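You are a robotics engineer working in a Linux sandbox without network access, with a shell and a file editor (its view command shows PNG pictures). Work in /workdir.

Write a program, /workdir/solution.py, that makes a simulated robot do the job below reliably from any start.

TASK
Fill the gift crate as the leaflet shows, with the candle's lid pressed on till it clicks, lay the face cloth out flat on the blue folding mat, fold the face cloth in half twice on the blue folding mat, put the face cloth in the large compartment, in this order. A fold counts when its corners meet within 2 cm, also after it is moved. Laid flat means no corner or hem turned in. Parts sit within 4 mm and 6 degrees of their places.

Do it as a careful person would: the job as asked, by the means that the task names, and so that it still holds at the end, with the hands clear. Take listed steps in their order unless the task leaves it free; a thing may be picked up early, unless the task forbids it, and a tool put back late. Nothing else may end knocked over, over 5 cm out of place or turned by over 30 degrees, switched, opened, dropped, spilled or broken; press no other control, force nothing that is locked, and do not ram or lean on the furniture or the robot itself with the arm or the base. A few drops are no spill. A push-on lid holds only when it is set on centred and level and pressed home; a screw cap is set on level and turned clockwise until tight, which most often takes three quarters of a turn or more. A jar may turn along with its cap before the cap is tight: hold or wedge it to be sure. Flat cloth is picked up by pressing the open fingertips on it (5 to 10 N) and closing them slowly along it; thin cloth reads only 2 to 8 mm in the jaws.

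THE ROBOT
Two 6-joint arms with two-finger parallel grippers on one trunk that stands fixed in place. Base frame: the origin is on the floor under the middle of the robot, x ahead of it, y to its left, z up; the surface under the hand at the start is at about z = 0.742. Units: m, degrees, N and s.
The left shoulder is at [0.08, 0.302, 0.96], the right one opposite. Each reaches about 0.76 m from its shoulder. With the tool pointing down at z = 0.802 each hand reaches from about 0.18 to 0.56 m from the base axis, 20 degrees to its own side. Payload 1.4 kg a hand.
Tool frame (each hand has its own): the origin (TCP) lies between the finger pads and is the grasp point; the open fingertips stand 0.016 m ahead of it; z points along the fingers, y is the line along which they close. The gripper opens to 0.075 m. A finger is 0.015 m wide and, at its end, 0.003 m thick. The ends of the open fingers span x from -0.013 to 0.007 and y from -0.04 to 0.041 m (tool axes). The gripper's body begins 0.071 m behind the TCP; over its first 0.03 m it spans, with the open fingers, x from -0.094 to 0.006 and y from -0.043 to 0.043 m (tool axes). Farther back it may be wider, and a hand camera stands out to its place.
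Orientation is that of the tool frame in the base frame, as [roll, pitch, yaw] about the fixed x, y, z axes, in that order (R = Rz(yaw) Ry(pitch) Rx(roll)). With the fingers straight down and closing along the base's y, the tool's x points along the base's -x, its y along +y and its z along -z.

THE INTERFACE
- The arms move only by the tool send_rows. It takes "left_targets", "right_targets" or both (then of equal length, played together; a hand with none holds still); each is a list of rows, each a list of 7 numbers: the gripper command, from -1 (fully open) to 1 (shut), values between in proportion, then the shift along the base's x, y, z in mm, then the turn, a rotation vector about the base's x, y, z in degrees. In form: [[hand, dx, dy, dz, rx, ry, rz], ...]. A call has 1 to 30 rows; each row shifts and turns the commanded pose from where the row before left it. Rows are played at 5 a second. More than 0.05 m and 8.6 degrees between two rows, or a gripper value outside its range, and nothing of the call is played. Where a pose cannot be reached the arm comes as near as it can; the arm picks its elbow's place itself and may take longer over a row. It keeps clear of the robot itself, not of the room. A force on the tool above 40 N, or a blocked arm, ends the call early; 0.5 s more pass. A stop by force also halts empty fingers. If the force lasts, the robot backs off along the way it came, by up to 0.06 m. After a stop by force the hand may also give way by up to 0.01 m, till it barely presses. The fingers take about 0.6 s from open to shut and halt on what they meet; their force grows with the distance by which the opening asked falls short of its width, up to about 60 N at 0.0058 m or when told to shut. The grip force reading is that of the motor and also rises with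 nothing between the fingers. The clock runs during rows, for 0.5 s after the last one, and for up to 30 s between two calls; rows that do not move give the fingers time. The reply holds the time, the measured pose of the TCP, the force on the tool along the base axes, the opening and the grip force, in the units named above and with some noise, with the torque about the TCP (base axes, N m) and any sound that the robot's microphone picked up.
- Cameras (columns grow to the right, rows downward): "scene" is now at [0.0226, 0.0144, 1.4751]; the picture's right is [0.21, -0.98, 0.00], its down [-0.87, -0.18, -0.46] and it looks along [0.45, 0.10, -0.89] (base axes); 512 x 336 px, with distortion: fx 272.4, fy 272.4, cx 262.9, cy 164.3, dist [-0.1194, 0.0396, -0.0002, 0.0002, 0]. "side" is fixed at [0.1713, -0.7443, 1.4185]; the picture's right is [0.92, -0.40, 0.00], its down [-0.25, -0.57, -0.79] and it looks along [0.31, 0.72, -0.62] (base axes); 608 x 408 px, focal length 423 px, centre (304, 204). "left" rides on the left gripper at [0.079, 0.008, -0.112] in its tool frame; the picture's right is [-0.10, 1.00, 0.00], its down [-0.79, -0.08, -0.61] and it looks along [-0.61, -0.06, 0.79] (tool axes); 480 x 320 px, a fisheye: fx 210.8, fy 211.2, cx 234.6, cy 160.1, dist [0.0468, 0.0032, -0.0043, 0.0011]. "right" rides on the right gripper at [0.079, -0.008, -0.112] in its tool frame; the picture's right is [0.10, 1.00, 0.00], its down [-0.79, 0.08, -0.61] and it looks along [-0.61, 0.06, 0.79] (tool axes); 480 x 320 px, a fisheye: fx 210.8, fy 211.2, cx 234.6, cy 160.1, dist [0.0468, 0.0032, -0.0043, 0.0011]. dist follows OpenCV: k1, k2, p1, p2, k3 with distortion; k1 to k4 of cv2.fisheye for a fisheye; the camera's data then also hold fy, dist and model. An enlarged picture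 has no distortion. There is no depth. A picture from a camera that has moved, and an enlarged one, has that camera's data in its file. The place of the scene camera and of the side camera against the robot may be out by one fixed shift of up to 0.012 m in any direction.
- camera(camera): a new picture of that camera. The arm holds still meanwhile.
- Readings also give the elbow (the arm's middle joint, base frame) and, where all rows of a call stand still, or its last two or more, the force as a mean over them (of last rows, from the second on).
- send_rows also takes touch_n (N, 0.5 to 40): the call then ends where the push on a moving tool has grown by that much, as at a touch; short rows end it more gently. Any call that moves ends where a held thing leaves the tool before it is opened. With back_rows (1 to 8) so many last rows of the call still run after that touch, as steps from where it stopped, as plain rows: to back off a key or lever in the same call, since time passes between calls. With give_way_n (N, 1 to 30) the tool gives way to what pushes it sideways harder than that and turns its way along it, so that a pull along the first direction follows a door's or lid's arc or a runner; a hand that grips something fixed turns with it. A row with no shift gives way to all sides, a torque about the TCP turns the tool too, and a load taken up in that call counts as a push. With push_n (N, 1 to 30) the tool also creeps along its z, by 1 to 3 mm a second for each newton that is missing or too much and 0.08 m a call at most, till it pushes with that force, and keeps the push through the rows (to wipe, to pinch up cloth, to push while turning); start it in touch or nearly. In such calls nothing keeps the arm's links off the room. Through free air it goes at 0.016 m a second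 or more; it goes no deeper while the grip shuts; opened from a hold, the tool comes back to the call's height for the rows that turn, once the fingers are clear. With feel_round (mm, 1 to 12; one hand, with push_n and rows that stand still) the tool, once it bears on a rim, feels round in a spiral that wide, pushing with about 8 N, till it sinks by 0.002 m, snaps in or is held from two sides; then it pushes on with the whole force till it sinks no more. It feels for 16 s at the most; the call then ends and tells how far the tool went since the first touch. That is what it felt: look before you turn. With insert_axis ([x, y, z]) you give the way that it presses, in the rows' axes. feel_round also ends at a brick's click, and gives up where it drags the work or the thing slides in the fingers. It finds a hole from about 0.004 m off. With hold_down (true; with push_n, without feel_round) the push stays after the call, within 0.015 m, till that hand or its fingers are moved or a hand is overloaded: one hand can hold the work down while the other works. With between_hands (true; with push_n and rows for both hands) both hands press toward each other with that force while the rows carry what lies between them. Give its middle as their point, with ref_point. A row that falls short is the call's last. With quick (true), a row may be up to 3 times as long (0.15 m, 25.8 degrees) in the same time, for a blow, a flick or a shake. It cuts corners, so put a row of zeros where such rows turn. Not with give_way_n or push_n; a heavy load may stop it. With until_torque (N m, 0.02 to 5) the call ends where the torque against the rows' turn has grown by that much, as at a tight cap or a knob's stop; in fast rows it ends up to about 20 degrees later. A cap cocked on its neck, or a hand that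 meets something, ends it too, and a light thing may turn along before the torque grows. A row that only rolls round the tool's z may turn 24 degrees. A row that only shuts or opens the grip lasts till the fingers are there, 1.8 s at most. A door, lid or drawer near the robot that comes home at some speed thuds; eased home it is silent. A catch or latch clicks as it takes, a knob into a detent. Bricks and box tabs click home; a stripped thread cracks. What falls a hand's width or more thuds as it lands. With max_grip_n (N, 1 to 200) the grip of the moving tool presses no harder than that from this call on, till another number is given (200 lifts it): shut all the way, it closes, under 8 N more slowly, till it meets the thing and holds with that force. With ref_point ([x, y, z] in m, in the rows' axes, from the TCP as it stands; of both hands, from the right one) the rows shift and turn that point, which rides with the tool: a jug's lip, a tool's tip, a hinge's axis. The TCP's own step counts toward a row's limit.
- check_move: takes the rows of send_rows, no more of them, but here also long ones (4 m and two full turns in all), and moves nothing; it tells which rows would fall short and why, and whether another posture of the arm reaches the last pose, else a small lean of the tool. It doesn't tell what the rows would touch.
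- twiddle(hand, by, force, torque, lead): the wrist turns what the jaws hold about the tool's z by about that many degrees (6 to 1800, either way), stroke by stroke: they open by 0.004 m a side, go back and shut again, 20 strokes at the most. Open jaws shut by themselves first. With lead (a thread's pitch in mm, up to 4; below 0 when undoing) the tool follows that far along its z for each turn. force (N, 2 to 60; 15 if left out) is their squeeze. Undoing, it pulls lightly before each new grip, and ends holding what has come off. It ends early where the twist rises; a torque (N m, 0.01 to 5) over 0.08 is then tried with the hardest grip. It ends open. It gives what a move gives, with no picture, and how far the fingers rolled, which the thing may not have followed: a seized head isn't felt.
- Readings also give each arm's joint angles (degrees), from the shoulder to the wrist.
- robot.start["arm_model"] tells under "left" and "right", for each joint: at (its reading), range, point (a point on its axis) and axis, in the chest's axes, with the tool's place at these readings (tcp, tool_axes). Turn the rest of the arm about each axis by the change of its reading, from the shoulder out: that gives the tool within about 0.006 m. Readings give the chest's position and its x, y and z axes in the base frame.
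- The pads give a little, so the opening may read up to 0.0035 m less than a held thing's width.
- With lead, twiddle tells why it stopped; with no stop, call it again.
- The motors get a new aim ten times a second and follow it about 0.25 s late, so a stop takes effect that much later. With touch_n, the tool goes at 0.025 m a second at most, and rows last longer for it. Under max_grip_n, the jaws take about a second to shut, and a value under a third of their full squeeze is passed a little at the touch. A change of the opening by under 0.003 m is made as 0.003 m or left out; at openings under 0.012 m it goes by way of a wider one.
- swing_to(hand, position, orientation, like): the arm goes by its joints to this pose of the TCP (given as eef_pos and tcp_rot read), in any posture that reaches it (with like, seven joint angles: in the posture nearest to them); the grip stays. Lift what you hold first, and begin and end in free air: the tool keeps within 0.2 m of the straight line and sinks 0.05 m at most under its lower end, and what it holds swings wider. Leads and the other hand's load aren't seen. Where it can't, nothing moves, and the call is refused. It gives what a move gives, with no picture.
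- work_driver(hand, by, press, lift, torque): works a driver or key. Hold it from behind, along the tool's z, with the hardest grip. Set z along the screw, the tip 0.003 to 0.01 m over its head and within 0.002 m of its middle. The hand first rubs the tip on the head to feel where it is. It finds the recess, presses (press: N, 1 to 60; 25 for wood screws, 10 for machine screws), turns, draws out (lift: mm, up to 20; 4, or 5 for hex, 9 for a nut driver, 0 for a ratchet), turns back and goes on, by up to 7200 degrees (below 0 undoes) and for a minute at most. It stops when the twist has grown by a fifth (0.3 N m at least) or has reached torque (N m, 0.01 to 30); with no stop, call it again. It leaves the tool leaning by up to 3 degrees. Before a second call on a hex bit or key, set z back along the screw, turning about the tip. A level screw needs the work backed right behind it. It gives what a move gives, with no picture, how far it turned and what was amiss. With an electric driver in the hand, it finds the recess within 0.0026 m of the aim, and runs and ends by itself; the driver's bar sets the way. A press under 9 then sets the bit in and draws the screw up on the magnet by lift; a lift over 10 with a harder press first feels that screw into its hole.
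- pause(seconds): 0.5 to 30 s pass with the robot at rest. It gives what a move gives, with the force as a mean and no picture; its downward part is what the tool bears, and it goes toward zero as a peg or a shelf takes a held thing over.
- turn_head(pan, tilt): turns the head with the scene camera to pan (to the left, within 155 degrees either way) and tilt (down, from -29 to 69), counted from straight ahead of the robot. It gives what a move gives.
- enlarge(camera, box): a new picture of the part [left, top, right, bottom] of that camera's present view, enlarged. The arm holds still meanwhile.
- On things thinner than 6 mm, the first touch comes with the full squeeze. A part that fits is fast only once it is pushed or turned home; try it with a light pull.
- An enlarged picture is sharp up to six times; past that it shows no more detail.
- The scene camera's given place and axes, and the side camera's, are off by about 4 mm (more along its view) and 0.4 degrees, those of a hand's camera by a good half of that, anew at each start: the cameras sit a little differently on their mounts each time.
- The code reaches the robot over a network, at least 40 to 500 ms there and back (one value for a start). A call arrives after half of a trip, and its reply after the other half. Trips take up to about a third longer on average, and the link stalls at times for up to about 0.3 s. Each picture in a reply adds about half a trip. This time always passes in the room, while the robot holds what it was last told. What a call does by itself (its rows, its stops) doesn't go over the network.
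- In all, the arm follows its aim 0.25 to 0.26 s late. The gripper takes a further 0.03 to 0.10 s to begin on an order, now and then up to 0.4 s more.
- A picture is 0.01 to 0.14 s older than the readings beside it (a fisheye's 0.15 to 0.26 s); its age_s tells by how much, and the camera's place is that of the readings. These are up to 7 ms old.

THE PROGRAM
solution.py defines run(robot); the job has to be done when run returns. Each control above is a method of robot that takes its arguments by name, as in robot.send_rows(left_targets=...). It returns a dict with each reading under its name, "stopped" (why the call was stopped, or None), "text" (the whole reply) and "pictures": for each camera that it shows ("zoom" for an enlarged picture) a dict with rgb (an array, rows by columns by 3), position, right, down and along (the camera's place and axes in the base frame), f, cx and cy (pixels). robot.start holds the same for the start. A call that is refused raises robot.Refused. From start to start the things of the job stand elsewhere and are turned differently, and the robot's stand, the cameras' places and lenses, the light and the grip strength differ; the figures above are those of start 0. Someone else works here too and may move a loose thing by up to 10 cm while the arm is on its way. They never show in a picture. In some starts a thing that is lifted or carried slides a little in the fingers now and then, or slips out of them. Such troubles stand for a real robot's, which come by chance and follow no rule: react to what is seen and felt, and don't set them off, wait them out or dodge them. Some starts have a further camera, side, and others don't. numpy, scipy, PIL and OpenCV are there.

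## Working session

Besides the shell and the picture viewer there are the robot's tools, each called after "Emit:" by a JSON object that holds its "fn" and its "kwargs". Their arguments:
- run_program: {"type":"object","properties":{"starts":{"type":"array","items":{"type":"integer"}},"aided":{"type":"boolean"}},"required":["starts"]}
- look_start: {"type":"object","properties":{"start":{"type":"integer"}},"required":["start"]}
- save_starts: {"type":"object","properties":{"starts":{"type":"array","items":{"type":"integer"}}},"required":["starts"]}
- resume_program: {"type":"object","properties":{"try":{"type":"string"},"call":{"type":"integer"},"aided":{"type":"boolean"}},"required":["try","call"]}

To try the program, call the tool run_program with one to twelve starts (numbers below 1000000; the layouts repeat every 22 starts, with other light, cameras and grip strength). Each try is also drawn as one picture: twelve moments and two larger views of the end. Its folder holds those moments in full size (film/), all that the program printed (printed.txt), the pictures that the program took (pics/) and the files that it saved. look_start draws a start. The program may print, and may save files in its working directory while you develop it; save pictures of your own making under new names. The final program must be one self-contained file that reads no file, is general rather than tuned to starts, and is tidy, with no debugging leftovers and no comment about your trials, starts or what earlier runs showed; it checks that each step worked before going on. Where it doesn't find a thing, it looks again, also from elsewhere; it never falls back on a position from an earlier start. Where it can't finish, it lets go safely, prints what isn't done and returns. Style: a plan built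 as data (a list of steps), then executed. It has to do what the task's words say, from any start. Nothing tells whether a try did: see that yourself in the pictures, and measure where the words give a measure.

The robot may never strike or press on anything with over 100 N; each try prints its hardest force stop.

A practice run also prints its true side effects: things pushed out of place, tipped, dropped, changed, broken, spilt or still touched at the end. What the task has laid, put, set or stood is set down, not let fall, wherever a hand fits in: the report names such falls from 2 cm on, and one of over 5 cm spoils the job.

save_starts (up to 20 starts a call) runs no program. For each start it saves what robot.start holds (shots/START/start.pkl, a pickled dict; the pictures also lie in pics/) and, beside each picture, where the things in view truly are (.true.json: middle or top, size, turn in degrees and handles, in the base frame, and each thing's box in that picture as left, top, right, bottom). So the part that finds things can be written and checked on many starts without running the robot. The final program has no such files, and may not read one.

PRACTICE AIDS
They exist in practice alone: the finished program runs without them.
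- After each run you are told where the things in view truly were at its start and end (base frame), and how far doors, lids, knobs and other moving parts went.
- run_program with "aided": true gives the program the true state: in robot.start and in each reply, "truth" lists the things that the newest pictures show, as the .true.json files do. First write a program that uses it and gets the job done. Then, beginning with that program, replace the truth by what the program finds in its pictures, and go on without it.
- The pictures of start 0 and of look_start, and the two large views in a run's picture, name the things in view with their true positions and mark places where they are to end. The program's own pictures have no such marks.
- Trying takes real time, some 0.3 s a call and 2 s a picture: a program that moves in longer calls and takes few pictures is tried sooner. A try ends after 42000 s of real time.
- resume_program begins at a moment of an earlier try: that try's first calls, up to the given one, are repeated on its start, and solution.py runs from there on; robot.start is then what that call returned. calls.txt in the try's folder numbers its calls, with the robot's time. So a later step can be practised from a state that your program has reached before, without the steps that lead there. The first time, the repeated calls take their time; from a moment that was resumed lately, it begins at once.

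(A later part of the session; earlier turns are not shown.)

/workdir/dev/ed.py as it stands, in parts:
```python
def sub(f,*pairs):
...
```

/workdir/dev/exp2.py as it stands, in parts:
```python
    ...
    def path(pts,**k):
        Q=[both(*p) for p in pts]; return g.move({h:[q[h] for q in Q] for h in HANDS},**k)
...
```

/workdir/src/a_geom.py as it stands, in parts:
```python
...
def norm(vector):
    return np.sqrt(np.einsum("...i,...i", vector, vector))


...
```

View /workdir/view/a.png

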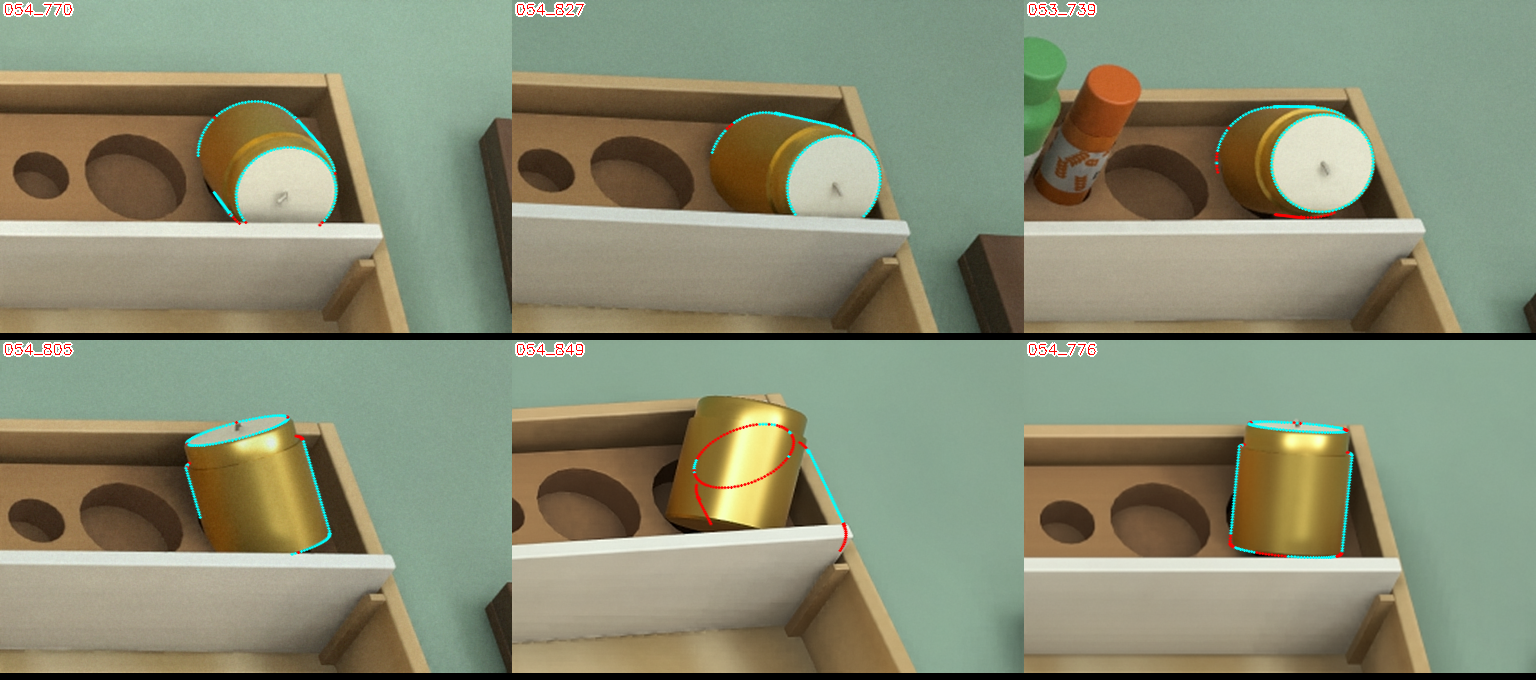

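```bash
cd /workdir; cp dev/fallback_052.py solution.py; ls; df -h . | tail -1; cat src/g_crate.py
```

```text
dev
pics
runs
shots
solution.py
src
src_014
src_015
src_016
src_017
src_018
src_019
src_020
src_021
src_022
src_023
src_024
src_029
src_030
src_031
src_032
src_034
src_035
src_037
src_038
src_040
src_043
src_045
src_046b
src_047
src_049
src_052
start0
view
/dev/vda        252G   29G   53G  36% /


# ---------------------------------------------------------------- filling the crate

@dataclass
class Fit:
    """Where a part belongs in its host's frame, how deep its seat is, how the hand may be tilted, the way in,
    and the force in newtons that presses it home.

    Each point of the way says how far the part's low edge is ahead of the side of the mouth and how deep in it,
    in millimetres, and the part's slant and yaw in degrees. The low edge dips in short of that side and is pushed
    against it, which the soft wrist allows; then the part is brought level.
    """
    host: str
    place: Pose
    depth: float
    tilts: tuple
    way: tuple
    force: float = 8


FITS = {
    "divider": Fit("crate", level((0.066, 0, CRATE_FLOOR), 90), 0.040, (-20, 30),
                   ((-2, 6, 5, 0), (6, 7, 5, 0), (6, 9, 1.5, 0), (6, 10, -1, 0),
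                    (6, 11, -1.5, 1.2), (6, 12, -2, -1.2), (3, 15, -1, 0))),
    "insert": Fit("crate", level((0.1022, 0, CRATE_FLOOR), -90), 0.040, (0, 45),
                  ((-4, 6, 5, 0), (4, 7, 5, 0), (4, 9, 1.5, 0), (3, 13, -1, 0))),
    "lid": Fit("candle", Pose((0, 0, 0.0365)), 0.0075, (15, 35), ((-3, 3.5, -12, 0), (1, 4.5, -12, 0), (2, 4.5, -4, 0), (1, 5.5, 0, 0)), 28),
    **{name: Fit("insert", Pose((x / 1000, 0, 0.012)), 0.014, (30, 40),
                 ((-0.15 * radius, 3.5, 18, 0), (2, 5.5, 18, 0), (3, 5.5, 18, 0), (3, 8, 0, 0)), 28 if name == "candle" else 8)
       for name, (x, radius) in HOLES.items()}}

GRIP_FORCE = 40
CRATE_LEEWAY = 0.043


class Packer:
    """Puts the parts in their places. The right hand seats them; what it can't take as it lies goes by way of the mat."""

    def __init__(self, bench):
        self.bench, self.rig, self.parts = bench, bench.rig, bench.parts
        self.presses = self.slides = self.failures = 0
        self.crate_spot = self.carry = None

    def pack(self, name):
        part, trouble = self.parts[name], None
        self.crate_spot = self.crate_spot or self.parts["crate"].pose
        self.rig.snapped, self.presses, self.slides, self.failures = False, 0, 0, 0
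        for _ in range(20):
            try:
                if trouble:
                    self.recover(part)
                trouble = None
                if not self.is_home(part):
                    self.advance(part)
                if self.is_home(part):
                    part.seated_in = self.parts[FITS[name].host]
                    if part.round:
                        part.pose = self.goal(part).at_height(part.pose.p[2])
                    return
            except Failed as failure:
                trouble, self.failures = failure, self.failures + 1
                print(f"{name}: {trouble}")
        raise trouble or Failed(f"the {name} does not sit in its place")

    def recover(self, part):
        """After a mishap: frees the hands and finds everything anew. A candle that no longer sits ready for its lid is seated again."""
        bench, crate, host = self.bench, self.parts["crate"], self.parts[FITS[part.name].host]
        self.free_hands()
        bench.find(crate)
        bench.survey(crate, part)
        bench.find(part, self.goal(part), mistrust=0.04 * min(self.failures - 1, 4))
        if host.round and norm(part.pose.p - host.pose.p) > 0.06:
            bench.find(host)
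            host.seated_in = None
            self.pack(host.name)

    def goal(self, part):
        fit = FITS[part.name]
        return self.parts[fit.host].pose @ fit.place

    def entering(self, part, goal, onward, ahead, dip, slant, yaw=0):
        """The part's pose at a point of its way into the goal."""
        fit = FITS[part.name]
        turn = about(UP, yaw) @ about(np.cross(UP, onward), slant)
        edge = onward * part.half[0] * np.sign(fit.way[0][2])
        return Pose(goal.p + (fit.depth - dip / 1000) * UP + ahead / 1000 * onward + edge - turn @ edge, turn @ goal.R)

    def entries(self, part, goal):
        """The part's poses right over the goal, ready to enter it with one or the other end first."""
        ways = [self.parts["crate"].pose.R[:, 0]] * 2 if part.round else [goal.R[:, 0], -goal.R[:, 0]]
        return stack([self.entering(part, goal, onward, 0, -10, FITS[part.name].way[0][2]) for onward in ways])

    def is_home(self, part):
        off, top = self.goal(part).inv() @ part.pose, 2 * part.middle
        if part.name == "lid":
            return self.rig.snapped and norm(off.p) < 0.009 and (off.lean < 3.5 or self.presses > 2)
        turn = 0 if part.round else abs(wrap(off.yaw, 180 if part.name == "divider" else 360))
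        return norm(off(top) - top) < 0.0045 and abs(off.p[2]) < 0.0035 and max(off.lean, turn) < 4

    def stages(self, part):
        """Poses on a free spot of the mat that both hands reach well."""
        mat, things = self.bench.mat, self.bench.things(part)
        spots = mat([(x, y, 0) for x in np.arange(-0.11, 0.1, 0.02) for y in np.arange(-0.1, 0.1, 0.02)])
        room = np.min([thing.distance(spots + 0.01 * UP) for thing in things], 0)
        spot = spots[np.argmin(norm(spots[:, :2] - (0.37, 0)) - 3 * np.minimum(room, 0.11))]
        poses = [level(spot, yaw) for yaw in ([0] if part.round else range(0, 360, 60))]
        if part.round and part.fallen:
            poses += [part.resting(spot, pose.R) for pose in resting_poses(part, True)[::4]]
        return poses

    def advance(self, part):
        """Takes the part one stretch toward its place, or first slides what is out of reach nearer."""
        bench, fit, crate = self.bench, FITS[part.name], self.parts["crate"]
        off = self.goal(part).inv() @ part.pose
        entered = part.round and norm(off.p[:2]) < 0.005 and off.p[2] < 0.7 * fit.depth and off.lean < 21
        # once upright, the candle sits so tight that pulling it out again would take the insert along
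        tight = part.name == "candle" and off.lean < 8
        if entered and (self.presses < 2 or tight) or self.rig.snapped and norm(off.p) < 0.015:
            self.press(part)
            return
        planner = Planner(part, bench.arms, bench.things(part), self.failures)
        if self.slide(crate, partial(self.cost_with_crate_at, part)):
            return
        if not (part.fallen and part.round) and self.slide(part, planner.cost_to_take):
            return
        if part.fallen and not part.round:
            self.stand_up(part, planner.hand_over())
            return
        goal = self.goal(part)
        carry = self.carry = planner.carry(goal, self.entries(part, goal), fit.tilts, self.stages(part))
        if carry is None:
            self.drag(part)
            return
        self.pick(part, carry)
        self.presses = 0
        if entered:
            self.loosen(carry.arm)
        if carry.final:
            self.seat(carry.arm, self.parts[fit.host].pose.inv() @ carry.place)
        else:
            self.set_down(carry.arm, carry.place)
        self.failures = 0

    def cost_with_crate_at(self, part, pose):
        """How hard it is to seat the part with the crate at this pose. At full stretch a hand presses outward as well as down."""
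        crate, arm = self.parts["crate"], self.bench.arms["right"]
        moved, candle = pose.p - self.crate_spot.p, pose @ FITS["insert"].place @ FITS["candle"].place
        if norm(moved) > CRATE_LEEWAY and pose is not crate.pose:
            return np.inf
        cost = pose.angle_to(crate.pose) / 3 + 200 * max(0, moved[1]) + 300 * max(0, norm((candle.p - arm.chain.base)[:2]) - 0.535)
        if part.name == "divider":
            goal = pose @ FITS[part.name].place
            cost += Planner(part, self.bench.arms, []).rate("right", goal, self.entries(part, goal))[0].min()
        return cost

    def approach(self, arm, part, grip, width):
        """Brings the hand over the grip and finds the part anew with the hand's own camera."""
        tool = part.pose @ grip
        centres, radii, _ = HAND_BALLS[arm.hand]
        rise = part.pose(part.hull)[:, 2].max() + 0.015 - (tool(centres)[:, 2] - radii).min()
        self.bench.hover(arm, tool.raised(max(rise, 0.03)), width)
        hull, things = part.pose(part.hull), self.bench.things(part)
        view = self.rig.look(arm.hand, hull if part.round else None, 0.02)
        hidden = np.any([thing.blocks(thing.pose, hull, view.pose.p) for thing in things], 0).mean() > 0.75
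        askew = np.abs(part.pose.R[2]).max() < 0.998
        leeway = doubt(4, 4 if part.round or askew else 2, 3 if askew else 0.3, 2 * part.shows_yaw(part.pose))
        if not self.bench.accept(part, track(view, part, part.pose, leeway, things)) and not hidden:
            # a picture from the head leaves open how far along its line of sight a part lies
            view, ray = self.rig.look(arm.hand), unit(part.pose(part.middle) - self.rig.head.pose.p)
            guesses = [part.pose.shifted(0.01 * step * ray) for step in range(-4, 6)]
            self.bench.accept(part, best_of(track(view, part, guess, leeway, things) for guess in guesses), SURE)
            raise Failed(f"the {part.name} is no longer where it was")
        tool = part.pose @ grip
        self.rig.guide(arm, [tool.raised(max(rise - 0.01, 0.02)), tool], ease=3)
        if norm(arm.pose.p - tool.p) > 0.007:
            raise Failed(f"the hand did not get to the {part.name}")

    def slide(self, part, cost_at):
        """Draws the part over the table with shut fingertips, if that brings it into easier reach."""
        mat = Part("mat", "mat", [box(*1000 * MAT_HALF, (-5, 0))], pose=self.bench.mat)
        plan = plan_slide(part, self.bench.arms, self.bench.things(part) + [mat], cost_at, 3 * max(0.3, 1 + self.slides - self.failures))
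        if plan is None:
            return False
        self.slides += 1
        arm, tool, shift, end = plan
        self.approach(arm, part, part.pose.inv() @ tool, 0.0)
        tool, way, steps = arm.aim, unit(shift), np.arange(0.003, 0.03, 0.001)
        gaps = hand_clearance(arm, stack([tool.shifted((step - 0.003) * way) for step in steps]), 0, [part])[0]
        bearing_down = tool.raised(-hooks_of(part)[2])
        drawn = bearing_down.shifted(shift + steps[np.argmax(gaps <= 0)] * way)
        self.rig.guide(arm, [bearing_down, drawn], 0.03 if part.round else 0.07, rows=2)
        short, eased = np.clip((drawn.p - arm.pose.p) @ way, 0, 0.015), drawn.shifted(-0.006 * way)
        self.rig.guide(arm, [drawn.shifted(short * way)] * 2 + [eased, eased.at_height(tool.p[2] + 0.035)], 0.07, rows=2)
        likely, other = (part.pose, end) if part.round else (end, part.pose)
        self.bench.settle(part, likely)
        self.bench.find(part, other)
        return True

    def drag(self, part):
        """Shuts the jaws on a fallen part, even askew, and drags it toward the free spot of the mat; failing that, slides it nearer."""
        plan = part.round and plan_drag(part, self.bench.arms, self.bench.things(part), self.stages(part)[0].p)
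        if not plan:
            shoulders = np.array([arm.chain.base for arm in self.bench.arms.values()])
            if self.slide(part, lambda pose: 400 * norm(pose(part.middle) - shoulders).min()):
                return
            raise Failed(f"there is no way to take the {part.name} as it lies")
        arm, width, tool, shift = plan
        self.approach(arm, part, part.pose.inv() @ tool, width)
        self.rig.grip({arm.hand: 0.0}, max_grip_n=GRIP_FORCE)
        self.rig.guide(arm, [arm.aim.raised(0.003), arm.aim.shifted(shift + 0.003 * UP)], 0.07, ease=2)
        self.rig.grip({arm.hand: width})
        self.rig.guide(arm, arm.aim.raised(0.05))
        self.bench.settle(part, part.pose.shifted(shift))
        self.bench.find(part)

    def stand_up(self, part, carries):
        """Takes up the fallen divider or insert, passes it to the other hand in the air, and stands it on the mat."""
        if carries is None:
            raise Failed(f"there is no way to take the {part.name} as it lies")
        bench, (giving, taking) = self.bench, carries
        giver, taker = giving.arm, taking.arm
        self.carry = replace(giving, place=Pose(R=about(EX, roll_of(part))))
        self.pick(part, replace(giving, grip=giving.grip.shifted(-0.003 * part.pose.R[2])))
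        bench.hover(giver, giving.place @ giver.held.inv())
        self.measure_load(giver, self.rig.look(giver.hand), 3, slack=3)
        self.rig.guide(giver, giving.place @ giver.held.inv(), ease=2)
        part.pose = giver.pose @ giver.held
        tool = part.pose @ taking.grip
        bench.travel({giver.hand: giver.aim, taker.hand: tool.shifted(-0.06 * tool.R[:, 2])}, {taker.hand: min(taking.hold.width + 0.039, FULL_OPENING)})
        self.rig.guide(taker, tool, ease=3)
        self.seize(part, taking)
        self.carry, giver.load = taking, None
        self.rig.grip({giver.hand: FULL_OPENING})
        self.rig.guide(giver, giver.aim.shifted(-0.05 * giver.aim.R[:, 2]))
        bench.travel({taker.hand: taker.aim})
        self.put_aside(taker)
        bench.find(part)

    def pick(self, part, carry):
        self.approach(carry.arm, part, carry.grip, carry.hold.width + carry.hold.spare)
        self.seize(part, carry)

    def seize(self, part, carry):
        arm, hold = carry.arm, carry.hold
        self.rig.grip({arm.hand: 0.0}, max_grip_n=GRIP_FORCE)
        widest = 2 * part.half[0] if part.round else hold.width
        if not max(hold.width - 0.008, 0.0015) < arm.opening < widest + 0.004:
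            raise Failed(f"the jaws did not close on the {part.name}")
        # the jaws centre the part and turn it square to themselves
        slack = (part.pose @ carry.grip).twist_to(arm.pose) * (1, 0, 1, 0, 1, 0)
        arm.load, arm.held = part, carry.grip.nudged(slack).inv()

    def loosen(self, arm):
        """Turns a load that is wedged in its seat upright about its high edge, which frees it."""
        pose = arm.aim @ arm.held
        turn = np.cross(pose.R[:, 2], UP)
        upright = Pose(pose.p + arm.load.half[0] * norm(turn) * UP, rotation(turn) @ pose.R)
        self.rig.guide(arm, upright @ arm.held.inv(), 0.03, ease=2)

    def measure_load(self, arm, view, leeway, slack=0.8, aloft=True):
        """Finds how the load truly lies in the jaws. It can slide along the pads and turn about their normal, aloft even by much."""
        part, axes = arm.load, arm.pose.R
        if arm.opening < 0.0015:
            raise Failed(f"the {part.name} has slipped out of the jaws")
        guess = arm.pose @ arm.held
        swing = np.r_[np.cross(axes[:, 1], guess(part.middle) - arm.pose.p), axes[:, 1]] * np.radians(1)
        freedoms = np.array([np.r_[axes[:, 0], 0, 0, 0] / 1000, np.r_[axes[:, 2], 0, 0, 0] / 1000, swing])
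        slack = doubt(slack, slack, 0.6 * slack, 0 if part.round else slack)

        def fitted(sizes, sag=0, turn=0):
            start = displaced(part, guess, np.r_[-sag * axes[2, ::2], turn] @ freedoms)
            return track(view, part, start, freedoms.T @ np.diag(np.square(sizes)) @ freedoms + slack, self.bench.things())

        near, far = fitted(np.multiply(leeway, (1, 1, 1.5))), fitted(np.minimum(np.multiply(leeway, (3, 3, 9)), 9))
        if aloft and leeway and max(near.quality, far.quality) < (0.63 if part.round else 0.56):
            far = best_of(fitted((3, 3, 5), sag, turn) for sag in (0, 9, 18) for turn in range(-24, 25, 12))
        sighting = far if far.quality > near.quality + 0.12 else near
        if sighting.quality > 0.4:
            arm.held = arm.pose.inv() @ sighting.pose
        part.pose = arm.pose @ arm.held

    def sight(self, arm, place, leeway, host=None, aloft=True):
        """Measures the load in the jaws, and the host under it. Returns whether the host is where it was."""
        part, things, found = arm.load, self.bench.things(), True
        hull = (arm.pose @ arm.held)(part.hull)
        around = place.p + np.array([(x, y, 0.012) for x in (-0.025, 0.025) for y in (-0.045, 0.045)])
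        view = self.rig.look(arm.hand, np.r_[hull, around] if part.round else None, 0.01)
        edge_on = part.name == "divider"
        self.measure_load(arm, view, 0 if edge_on else leeway, aloft=aloft)
        if host:
            uncertainty = doubt(1.5 * leeway, 0.75 * leeway, 0.2, 0 if host.round else leeway / 2)
            sighting = track(view, host, host.pose, uncertainty, things)
            if sighting.quality < SURE:
                farther = track(view, host, host.pose, uncertainty + doubt(5, 0, 2 * host.round, 0), things)
                sighting = farther if farther.quality > max(sighting.quality, LIKELY) + 0.12 else sighting
            found = sighting.quality > LIKELY
            if found:
                crate = self.parts["crate"]
                self.bench.settle(crate, crate.pose.shifted(sighting.pose.p - host.pose.p))
                self.bench.settle(host, sighting.pose)
        if edge_on:
            view = self.rig.look("scene", np.r_[hull, place(part.hull)], 0.04)
            if host and found:
                view.pose = host.pose @ track(view, host, host.pose, doubt(2, 0, 0, 0.5), things).pose.inv() @ view.pose
            self.measure_load(arm, view, max(leeway, 1.5), 0.3 if host else 1.5, aloft)
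        return found

    def set_down(self, arm, place):
        self.bench.hover(arm, place.raised(0.02) @ arm.held.inv())
        self.sight(arm, place, 1.5)
        self.rig.guide(arm, [place.raised(height) @ arm.held.inv() for height in (0.012, -0.0005)], 0.05, ease=2)
        self.let_go(arm)

    def let_go(self, arm):
        """Opens the jaws as far as there is room, and rises clear of what they held."""
        part, tool = arm.load, arm.pose
        part.pose, arm.load = tool @ arm.held, None
        widths = np.minimum(arm.opening + np.array([0.016, 0.012, 0.009, 0.006]), FULL_OPENING)
        things = self.bench.things() if part.holes else self.bench.things(part)
        room = hand_clearance(arm, stack([tool] * len(widths)), widths, things)[0]
        self.rig.grip({arm.hand: widths[np.argmax(np.minimum(room, 0.001))]})
        self.rig.guide(arm, tool.raised(part.pose(part.hull)[:, 2].max() + 0.01 - tool(TIP)[2]))

    def free_hands(self):
        """Sets down what is still held, and lifts both hands clear."""
        self.rig.call("pause", seconds=0.5)
        for arm in self.bench.arms.values():
            if arm.load and arm.opening < 0.0015:
                arm.load.pose, arm.load = None, None
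            if not arm.load and arm.width == 0:
                self.rig.grip({arm.hand: min(arm.opening + 0.012, FULL_OPENING)})
            if arm.pose.p[2] < 0.88:
                self.rig.move({arm.hand: arm.aim.raised(0.88 - arm.pose.p[2])}, 0.12)
            self.rig.take_bearings(arm)
        for arm in self.bench.arms.values():
            if arm.load:
                self.put_aside(arm)

    def put_aside(self, arm):
        """Sets the load down on the free spot of the mat, the same way up as it was to be carried."""
        spot = self.stages(arm.load)[0].p
        places = stack([arm.load.resting(spot, about(UP, yaw) @ self.carry.place.R) for yaw in range(0, 360, 10)])
        costs = awkwardness(arm, places @ arm.held.inv(), arm.opening + 0.016, self.bench.things(arm.load), 0.02)
        self.set_down(arm, places[costs.argmin()])

    def seat(self, arm, place):
        """Lines the load up by eye over its place in the host's frame, and works it in from a slant."""
        part, fit, rig = arm.load, FITS[arm.load.name], self.rig
        host, rear = self.parts[fit.host], self.parts["crate"].pose.R[:, 0]
        onward = rear if part.round else (host.pose @ place).R[:, 0] * (1 if arm.held.R[0, 0] > 0 else -1)
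        back, _, slant, _ = fit.way[0]

        def tool(*point):
            return self.entering(part, host.pose @ place, onward, *point) @ arm.held.inv()

        def sunk():
            self.sight(arm, host.pose @ place, 1 if part.round else 2, None if host.round else host, aloft=False)
            off = (host.pose @ place).inv() @ part.pose
            high = off.p[2] + (0 if part.round else np.abs(off.R[2, :2]) @ part.half[:2])
            return (fit.depth - high) * (norm(off.p[:2]) < 0.008)

        self.bench.hover(arm, tool(back, -18, slant))
        if not self.sight(arm, host.pose @ place, 2, host):
            raise Failed(f"the {host.name} is no longer where it was")
        for attempt in range(6):
            last = stack([tool(0, 1000 * fit.depth - 3, 0)])
            if arm.margin(last)[0] < 0.3 or np.min(hand_clearance(arm, last, arm.opening, self.bench.things(part))) < -0.0035:
                raise Failed(f"the {part.name} has shifted too far in the jaws")
            aside = 0.0004 * attempt * direction(137 * attempt)
            for _ in range(3):
                rig.guide(arm, tool(back, -5, slant).shifted(aside), 0.06, ease=3)
                rig.come_to_rest(arm)
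                self.sight(arm, host.pose @ place, 0.7, host)
                if norm((part.pose.p - tool(back, -5, slant)(arm.held.p) - aside)[:2]) < 0.0015:
                    break
            rig.guide(arm, [tool(*point).shifted(aside) for point in fit.way], 0.04, rows=2, rest=1)
            if sunk() > (0.002 if host.round else 0.003):
                bias = (0.0005 * onward + 0.0012 * rear) * (not host.round)
                rig.guide(arm, tool(0, 1000 * fit.depth + 1.5, 0).shifted(bias), 0.05, ease=2)
                if sunk() > max(fit.depth - 0.006, 0.003):
                    break
            rig.guide(arm, arm.aim.raised(tool(0, -10, 0).p[2] - arm.aim.p[2]), 0.08, ease=2)
            self.sight(arm, host.pose @ place, 2, host)
        else:
            raise Failed(f"the {part.name} did not go in")
        self.let_go(arm)
        if host.round:
            self.press(part)
        else:
            self.inspect(part)

    def press(self, part):
        """Presses on the part's top with shut fingertips, toward its high side."""
        arm, rim = self.bench.arms["right"], 0.7 * part.drawn[-1].half[0]
        top = part.pose(2 * part.middle + np.clip(0.07 * at_height(part.pose.R[2], 0), -rim, rim))
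        out = bearing(top - arm.chain.base)
        axes = [attitude(out, tilt, roll) for tilt in range(10, 41, 5) for roll in range(-90, 91, 30)]
        tools = stack([Pose(top - R @ TIP, R) for R in axes])
        things = self.bench.things(part, self.parts["candle"])
        tool = tools[np.argmin(awkwardness(arm, tools.raised(-0.008), 0, things, 0.03) + 20 * tools.R[:, 2, 2])]
        self.approach(arm, part, part.pose.inv() @ tool, 0.0)
        force, (way, share) = FITS[part.name].force + 2 * min(self.presses, 2), arm.way_to_press()
        self.rig.play({arm.hand: []}, 20, push_n=share * force, insert_axis=way.tolist())
        self.presses += 1
        # the command has crept far along the way and must come back along it, or the fingertips drag the part aside
        self.rig.play({arm.hand: [arm.command.shifted(-back * way) for back in np.linspace(0, 0.025 + 0.002 * force, 6)[1:]]})
        self.rig.take_bearings(arm)
        self.inspect(part)

    def review(self, part):
        """Finds how the part and all that it sits in truly lie; returns whether the part shows."""
        guesses, lean = [level(at_height(part.pose.p, TABLE_Z), part.pose.yaw)], 0
        if part.name in FITS:
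            self.review(self.parts[FITS[part.name].host])
            goal = self.goal(part)
            guesses, lean = ([guesses[0].at_height(goal.p[2])], 0) if part.seated_in else ([goal, part.pose], 1.5)
        if part.round and part.seated_in:
            return True
        return self.bench.accept(part, self.bench.close_look(part, guesses, doubt(2.5, lean, lean, 0 if part.round else 1)))

    def inspect(self, part):
        self.bench.travel({})
        if not self.review(part):
            raise Failed(f"the {part.name} is not seen in its place")

    def confirm(self):
        """Checks that all that was packed still shows in its place."""
        crate, things = self.parts["crate"], self.bench.things()
        self.bench.find(crate)
        view = self.rig.look("scene", crate.pose(crate.hull), 0.035)
        astray = [part.name for part in map(self.parts.get, FITS) if track(view, part, part.pose, doubt(1.5, 1.5, 1, 0), things).quality < 0.33]
        if astray:
            raise Failed("out of place: " + ", ".join(astray))
```

```bash
cd /workdir; cat src/f_bench.py; cat dev/x.py; cat dev/x_wedge.py
```

```text
# ---------------------------------------------------------------- the workplace

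PARKED = {hand: Pose((0.26, 0.50 * SIDE[hand], 0.95), attitude(0, 10)) for hand in HANDS}
HEAD_TILT = 54
SURE, LIKELY = 0.68, 0.5

# hand poses for calibration: offset from the mat's middle (y toward the hand's side), inward heading, tilt
CALIBRATION = (((-0.02, 0.16, 0.14), 40, 10), ((0.06, 0.16, 0.12), 0, 25), ((0.11, 0.16, 0.12), 35, 35),
               ((0.0, 0.15, 0.12), 95, 15), ((-0.07, 0.15, 0.12), 40, 25))


class Bench:
    """Knows what stands where on the table, and takes the hands about among it."""

    def __init__(self, robot):
        self.rig = Rig(robot)
        self.arms = self.rig.arms
        self.parts = make_parts()
        self.fixtures = {"trunk": Part("trunk", "", [box((0, 160), 420, (700, 970))], pose=Pose()),
                         "holder": Part("holder", "", [box(45, 25, (0, 17))], holes=[box(50, 7, (5, 30))]),
                         "leaflet": Part("leaflet", "white", [box(3, 210, (0, 300))]),
                         "heap": Part("heap", "cloth", [cylinder(90, (0, 35)), cylinder(60, (0, 55))])}
        self.mat = None

    def things(self, *but):
        return [thing for thing in (*self.parts.values(), *self.fixtures.values())
                if thing.pose is not None and thing not in but]

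    def find_mat(self):
        """Finds the mat and fixes the head camera's seat by its grid. Returns points of bare table."""
        rig = self.rig
        rig.move(PARKED)
        table = CHART[100:350:10, 80:620:10].reshape(-1, 3) + TABLE_Z * UP
        for pan in (0, 15, -15):
            whole = rig.turn_head(pan, HEAD_TILT)
            rig.balance("scene", whole, table)
            rough = rough_mat(whole)
            if rough is None:
                continue
            view = rig.look("scene", rough([(x, y, 0) for x in (-0.18, 0.18) for y in (-0.19, 0.19)]))
            camera = locate_camera(view, rough, 0.015, 1.5)
            if camera is not None:
                seen = view.reported @ camera.inv() @ rough
                self.mat = level(view.on_plane(view.project(seen.p), MAT_Z), seen.yaw)
                rig.head_seat = view.reported.inv() @ self.mat @ rough.inv() @ camera
                self.note_fixtures(rig.place_camera("scene", whole))
                return table[whole.lookup(shrink(whole.mask("table"), 5), whole.project(table))]
        raise Failed("the folding mat is not to be seen")

    def note_fixtures(self, view):
        foot = leaflet_foot(view, self.mat)
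        self.fixtures["leaflet"].pose = foot and foot @ Pose(R=about(EY, 15))
        cloth = CHART[largest_blob(shrink(chart_of(view, view.mask("cloth"), TABLE_Z + 0.02), 5))]
        self.fixtures["heap"].pose = level(at_height(cloth.mean(0), TABLE_Z)) if len(cloth) else None

    def calibrate(self):
        """Ties the head camera and both arms to the mat's grid."""
        table = self.find_mat()
        for index, (offset, heading, tilt) in enumerate(CALIBRATION * 2):
            poses = {}
            for hand, arm in self.arms.items():
                pose = Pose(self.mat(np.multiply(offset, (1, SIDE[hand], 1 + index // 5 * 0.3))),
                            attitude(-heading * SIDE[hand], tilt))
                nearer = stack([pose.shifted(-0.01 * step * EX) for step in range(20)])
                poses[hand] = nearer[np.argmax(arm.margin(nearer) > 5)]
            self.rig.move(poses, ease=4)
            for hand, arm in self.arms.items():
                view = self.rig.look(hand)
                if index == 0:
                    self.rig.balance(hand, view, table)
                camera = locate_camera(view, self.mat)
                if camera is not None:
                    arm.learn(camera)
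            if index >= 4 and all(len(arm.sightings) >= 4 for arm in self.arms.values()):
                return
        raise Failed("the hand cameras can't make out the mat's grid")

    def travel(self, targets, widths=None, ease=0):
        """Takes the hands over everything to their targets; a hand with no target is parked."""
        paths = {}
        for hand, arm in self.arms.items():
            target = targets.get(hand, PARKED[hand])
            if hand in targets or norm(target.p - arm.aim.p) > 0.01:
                paths[hand] = plan_way(arm, target, self.things(arm.load))
        stopped = paths and self.rig.move(paths, ease=ease, widths=widths)
        if stopped:
            raise Failed(f"a hand was stopped on its way: {stopped}")

    def hover(self, arm, pose, width=None):
        """Takes the hand to the pose and lets it come to rest there."""
        self.travel({arm.hand: pose}, {arm.hand: arm.width if width is None else width}, ease=4)
        self.rig.come_to_rest(arm)

    def settle(self, part, pose):
        """Notes the part's pose; what is seated in it goes along."""
        for other in self.parts.values():
            if other.seated_in is part:
                self.settle(other, pose @ part.pose.inv() @ other.pose)
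        part.pose = pose

    def close_look(self, part, poses, leeway=None):
        """The best sighting of the part near one of the poses in an enlarged picture from the head.

        A round part that does not show well in a seat may be wedged there at a slant.
        """
        view, things = self.rig.look("scene", poses[0](part.hull), 0.035), self.things()
        leeway = doubt(5, 1, 0, 4 * part.shows_yaw(poses[0])) if leeway is None else leeway
        best = best_of(track(view, part, pose, leeway, things) for pose in poses)
        if not part.round or best.quality > SURE or poses[0](part.hull)[:, 2].min() < MAT_Z + 0.01:
            return best
        slants = [displaced(part, poses[0], np.r_[0.004 * (UP + way), np.radians(slant) * np.cross(UP, way)])
                  for slant, step in ((10, 60), (24, 45), (38, 30)) for way in map(direction, range(0, 360, step))]
        wedged = best_of(track(view, part, pose, doubt(2.5, 2.5, 3.5, 0), things) for pose in slants)
        return wedged if wedged.quality > max(best.quality + 0.12, SURE) else best

    def accept(self, part, sighting, least=LIKELY):
        """Notes where the part is if the sighting is good enough; returns whether it is."""
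        good = sighting is not None and sighting.quality > least
        if good:
            self.settle(part, sighting.pose)
        return good

    def tiles(self, x=0.12):
        return [self.rig.look("scene", self.mat([(x, y + 0.2, 0), (x, y - 0.2, 0), (x + 0.24, y, 0.03), (x - 0.27, y, 0)]))
                for y in (0.38, 0, -0.38)]

    def outlooks(self):
        """Sets of pictures of the table: from the head, from the head turned to each side, and from the hands."""
        self.travel({})
        yield self.tiles() + self.tiles(-0.08)
        yield [self.rig.look("scene")]
        for hand, side in SIDE.items():
            self.travel({hand: Pose((0.36, 0.05 * side, 0.95), attitude(0, 20))})
            self.rig.turn_head(35 * side, HEAD_TILT)
            views = [self.rig.look("scene", (x, 0.58 * side, TABLE_Z), 0.16) for x in (0.35, 0.65)]
            self.rig.turn_head(0, HEAD_TILT)
            yield views
        for heading in (-25, 25):
            self.travel({hand: Pose((0.5, 0.3 * side, 0.93), attitude(heading * side, 10)) for hand, side in SIDE.items()})
            views = [self.rig.look(hand) for hand in HANDS]
            self.travel({})
            yield views

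    def search(self, part, views):
        """Close sightings of whatever may be the part in these pictures."""
        others = self.things(part)
        if part.name == "divider" and self.fixtures["holder"].pose:
            blinds = self.things(part, self.parts["crate"])
            rough = [pose for fallen in (False, True) for pose in rough_poses(views, part, blinds, fallen)[:1]]
            return [fit_patch(self.rig.look("scene", pose(part.hull), 0.06), part, pose, others) for pose in rough]
        rough = []
        for fallen in (False,) if part.name in ("crate", "lid") else (False, True):
            spotted = sorted(filter(None, (spot(view, part, others, fallen) for view in views)), key=lambda sighting: -sighting.evidence)
            rough += [sighting.pose for sighting in spotted if sighting.quality > 0.35][:2]
        if part.name == "crate":
            return [self.close_look(part, [pose]) for pose in rough]
        return [fit_edges(self.rig.look("scene", pose(part.hull), 0.045), part, pose, others) for pose in rough]

    def find(self, part, *guesses, mistrust=0.0):
        """Looks for the part where it was, then at the guesses and all over the table, any way up.

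        Mistrust makes it look longer, and counts against sightings that leave the part where it was.
        """
        def judged(sighting):
            unmoved = part.pose is not None and norm(sighting.pose(part.middle) - part.pose(part.middle)) < 0.012
            return replace(sighting, quality=sighting.quality - mistrust * (unmoved or sighting.quality < LIKELY))

        self.travel({})
        best = part.pose and judged(self.close_look(part, [part.pose]))
        if self.accept(part, best, SURE):
            return
        best = best_of([best] + [judged(self.close_look(part, [pose])) for pose in guesses])
        for views in self.outlooks():
            best = best_of([best, *map(judged, self.search(part, views))])
            if self.accept(part, best, 0.6 + mistrust):
                return
        if not self.accept(part, best, LIKELY - mistrust):
            raise Failed(f"the {part.name} is not to be seen")

    def survey(self, *but):
        """Brings the poses of the crate and the loose parts up to date."""
        self.travel({})
        views = self.tiles()
        loose = [part for part in self.parts.values() if not part.seated_in and part not in but]
        # a part that stands behind another shows more surely once the other is known
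        for _ in range(2):
            loose = [part for part in loose
                     if not self.accept(part, best_of(spot(view, part, self.things()) for view in views), SURE)]
        for part in loose:
            if part.pose is None or self.close_look(part, [part.pose]).quality < 0.35:
                self.find(part)
        holder = self.fixtures["holder"]
        holder.pose = holder.pose or self.parts["divider"].pose.at_height(TABLE_Z)
from x_wedge import *
MODES={783:'A',805:'BA',827:'EA',849:'CA',770:'BA',771:'AA',773:'CA',776:'DA',791:'EA',786:'AB',779:'DB',780:'BC'}
@trial
def run(rec):
    whole(rec,700,10,(0,1,2,3,4,8),wedger(MODES.get(START,'A')))
from x_whole import *
WAYS={'A':([(-3,3.5,18),(2,5.5,18),(3,11,18),(3,13,18)],0),'B':([(4,-4,8),(9,0,0)],0),'C':([(0,-4,8),(0,0,0)],7),'D':([(-8,-3,8),(-8,1,8)],0),'E':([(4,-4,8),(13,0,0)],0)}
def wedger(modes):
    def extra(rec,b,say):
        todo=list(modes); seat=S.Packer.seat
        def bad(self,arm,place):
            part=arm.load
            if part.name!='candle' or not todo: return seat(self,arm,place)
            m=todo.pop(0); way,side=WAYS[m]; host=self.parts['insert']; rear=self.parts['crate'].pose.R[:,0]; rec.log('  FORCED',m)
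            tool=lambda *p:self.entering(part,host.pose@place,rear,*p)@arm.held.inv()
            self.bench.hover(arm,tool(-3,-18,18)); self.sight(arm,host.pose@place,2,host)
            for _ in range(2):
                self.rig.guide(arm,tool(-3,-5,18),.06,ease=3); self.rig.come_to_rest(arm); self.sight(arm,host.pose@place,.7,host)
            self.rig.guide(arm,[tool(*p).shifted(side/1000*EY) for p in way],.04,rows=2,rest=1)
            self.let_go(arm); part.pose=host.pose@place; self.inspect(part)
        S.Packer.seat=bad
        rec.wrap(S.Packer,'loosen',pre=lambda *a:rec.log(' LOOSEN'))
    return extra
```

```bash
cd /workdir; python3 - <<'EOF'
import sys; sys.path.insert(0,'dev')
from ed import sub
sub('src/f_bench.py', "((10, 60), (24, 45), (38, 30))", "((10, 60), (24, 45), (38, 30), (52, 30))")
sub('src/g_crate.py',
'''        entered = part.round and norm(off.p[:2]) < 0.005 and off.p[2] < 0.7 * fit.depth and off.lean < 21
        # once upright, the candle sits so tight that pulling it out again would take the insert along
        tight = part.name == "candle" and off.lean < 8
        if entered and (self.presses < 2 or tight) or self.rig.snapped and norm(off.p) < 0.015:
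''',
'''        centred = part.round and norm(off.p[:2]) < 0.005
        entered = centred and off.p[2] < 0.7 * fit.depth
        # once upright, the candle sits so tight that pulling it out again would take the insert along
        tight = centred and part.name == "candle" and off.lean < 8 and off.p[2] < fit.depth - 0.001
        if tight or entered and off.lean < 17.5 and self.presses < 2 or self.rig.snapped and norm(off.p) < 0.015:
''')
EOF
cat dev/x_whole.py | head -80; cat dev/wstory.py; cd dev; time L="[13]" python3 mock.py 0 | tail -5
```

```text
from clothlog import *
def whole(rec,seconds=900,troubles=9,keep=None,extra=None):
    b=begin(rec,seconds,troubles); say=log_cloth(rec,b,False); B=S.Bench; w=rec.wrap
    if extra: extra(rec,b,say)
    for n in('spread','fold','stow'): w(S.Folder,n,pre=lambda f,*a,n=n:(rec.log(n.upper(),*a),save_state(rec,b)))
    for n in('by_two_corners','by_top_corners','by_one_corner','by_diagonal','by_tip'): w(S.Folder,n,pre=lambda f,*a,n=n:rec.log(' ',n,*[getattr(k,'__name__',k) for k in a],'len %.0f'%(1000*f.outline.longest_way()[1])))
    w(S.Outline,'fold_error',post=lambda r,*a:rec.log('  fold_error %.1f'%(1000*r)))
    w(S.Packer,'pack',pre=lambda k,n:save_state(rec,b))
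    def once(r): S.Bench=B; return b
    if keep:
        mp=S.make_plan; S.make_plan=lambda *a:[mp(*a)[i] for i in keep]
    S.Bench=once; S.run(rec)
CLOTH=(0,1,11,12,13,14)
def extra(rec,b,say):
    force={'f2':START%3!=0,'st':True}; fe=S.Outline.fold_error; F=S.Folder; fo,st=F.fold,F.stow; now=['']
    def err(o,L):
        e=fe(o,L)
        if L==4 and force.get(now[0]): force[now[0]]=False; rec.log('  FORCED'); return .05
        return e
    S.Outline.fold_error=err
    F.fold=lambda f,L:(now.__setitem__(0,'f%d'%L),fo(f,L)); F.stow=lambda f:(now.__setitem__(0,'st'),st(f))
@trial
def run(rec):
    whole(rec,1500,12)
import glob,re,sys
for f in sorted(glob.glob('/workdir/runs/%s_start*/log.txt'%sys.argv[1])):
    run=f.split('/')[-2]; on=False; seq=[]; last=None; bq=0
    for l in open(f):
        l=l.rstrip()
        if 'PACK candle' in l: on=True
        if not on: continue
        n=l[1:].split()[0]
        m=re.search(r'track candle q (\S+) .*lean ([\d.]+)/(\d+)',l)
        if m:
            if last is None or last[0]!=n: last=[n,0,0,0]; seq.append(last)
            if float(m.group(1))>=last[1]: last[1:]=float(m.group(1)),float(m.group(2)),int(m.group(3))
            continue
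        for k in('FORCED','LOOSEN','PRESS','SEAT','SET_DOWN','LET_GO','PICK','PRINT','HOME','SLIDE','QUIT'):
            if k in l: seq.append('#%s %s'%(n,l.split('] ',1)[1].strip()[:75] if k in('FORCED','PRINT','PICK') else k))
    out=[];prev=None
    for s in seq:
        if isinstance(s,list):
            t='%d/%d(q%.2f)'%(s[2],s[3],s[1]); key=(round(s[2]/4),s[3])
            if key!=prev: out.append(t)
            prev=key
        else: out.append(s); prev=None
    i=next((i for i,o in enumerate(out) if 'FORCED' in o),0)
    print(run,int(run[9:])%22,' | '.join(out[i:])[:int(sys.argv[2]) if len(sys.argv)>2 else 1500]); print()
13 [1 2]  SLIDE crate right [-107.6    0.3   30. ] [ 0.21 -0.05 -0.98] [-42.   0.   0.] to [ 0.488 -0.38   0.74 ] 0
13 [16 33]  SLIDE insert right [19.8  2.9 20. ] [ 0.8  -0.19 -0.57] [-97.1 -70.5   0. ] to [ 0.688 -0.534  0.74 ] -163
13 [123 273]  SLIDE lid right [ 7.8 14.9 13. ] [ 0.8   0.28 -0.54] [ -0. -60.   0.] to [ 0.719 -0.137  0.74 ] -7
13 clock 336 cpu 18.8
real	0m19.477s
user	0m19.054s
sys	0m0.275s
```

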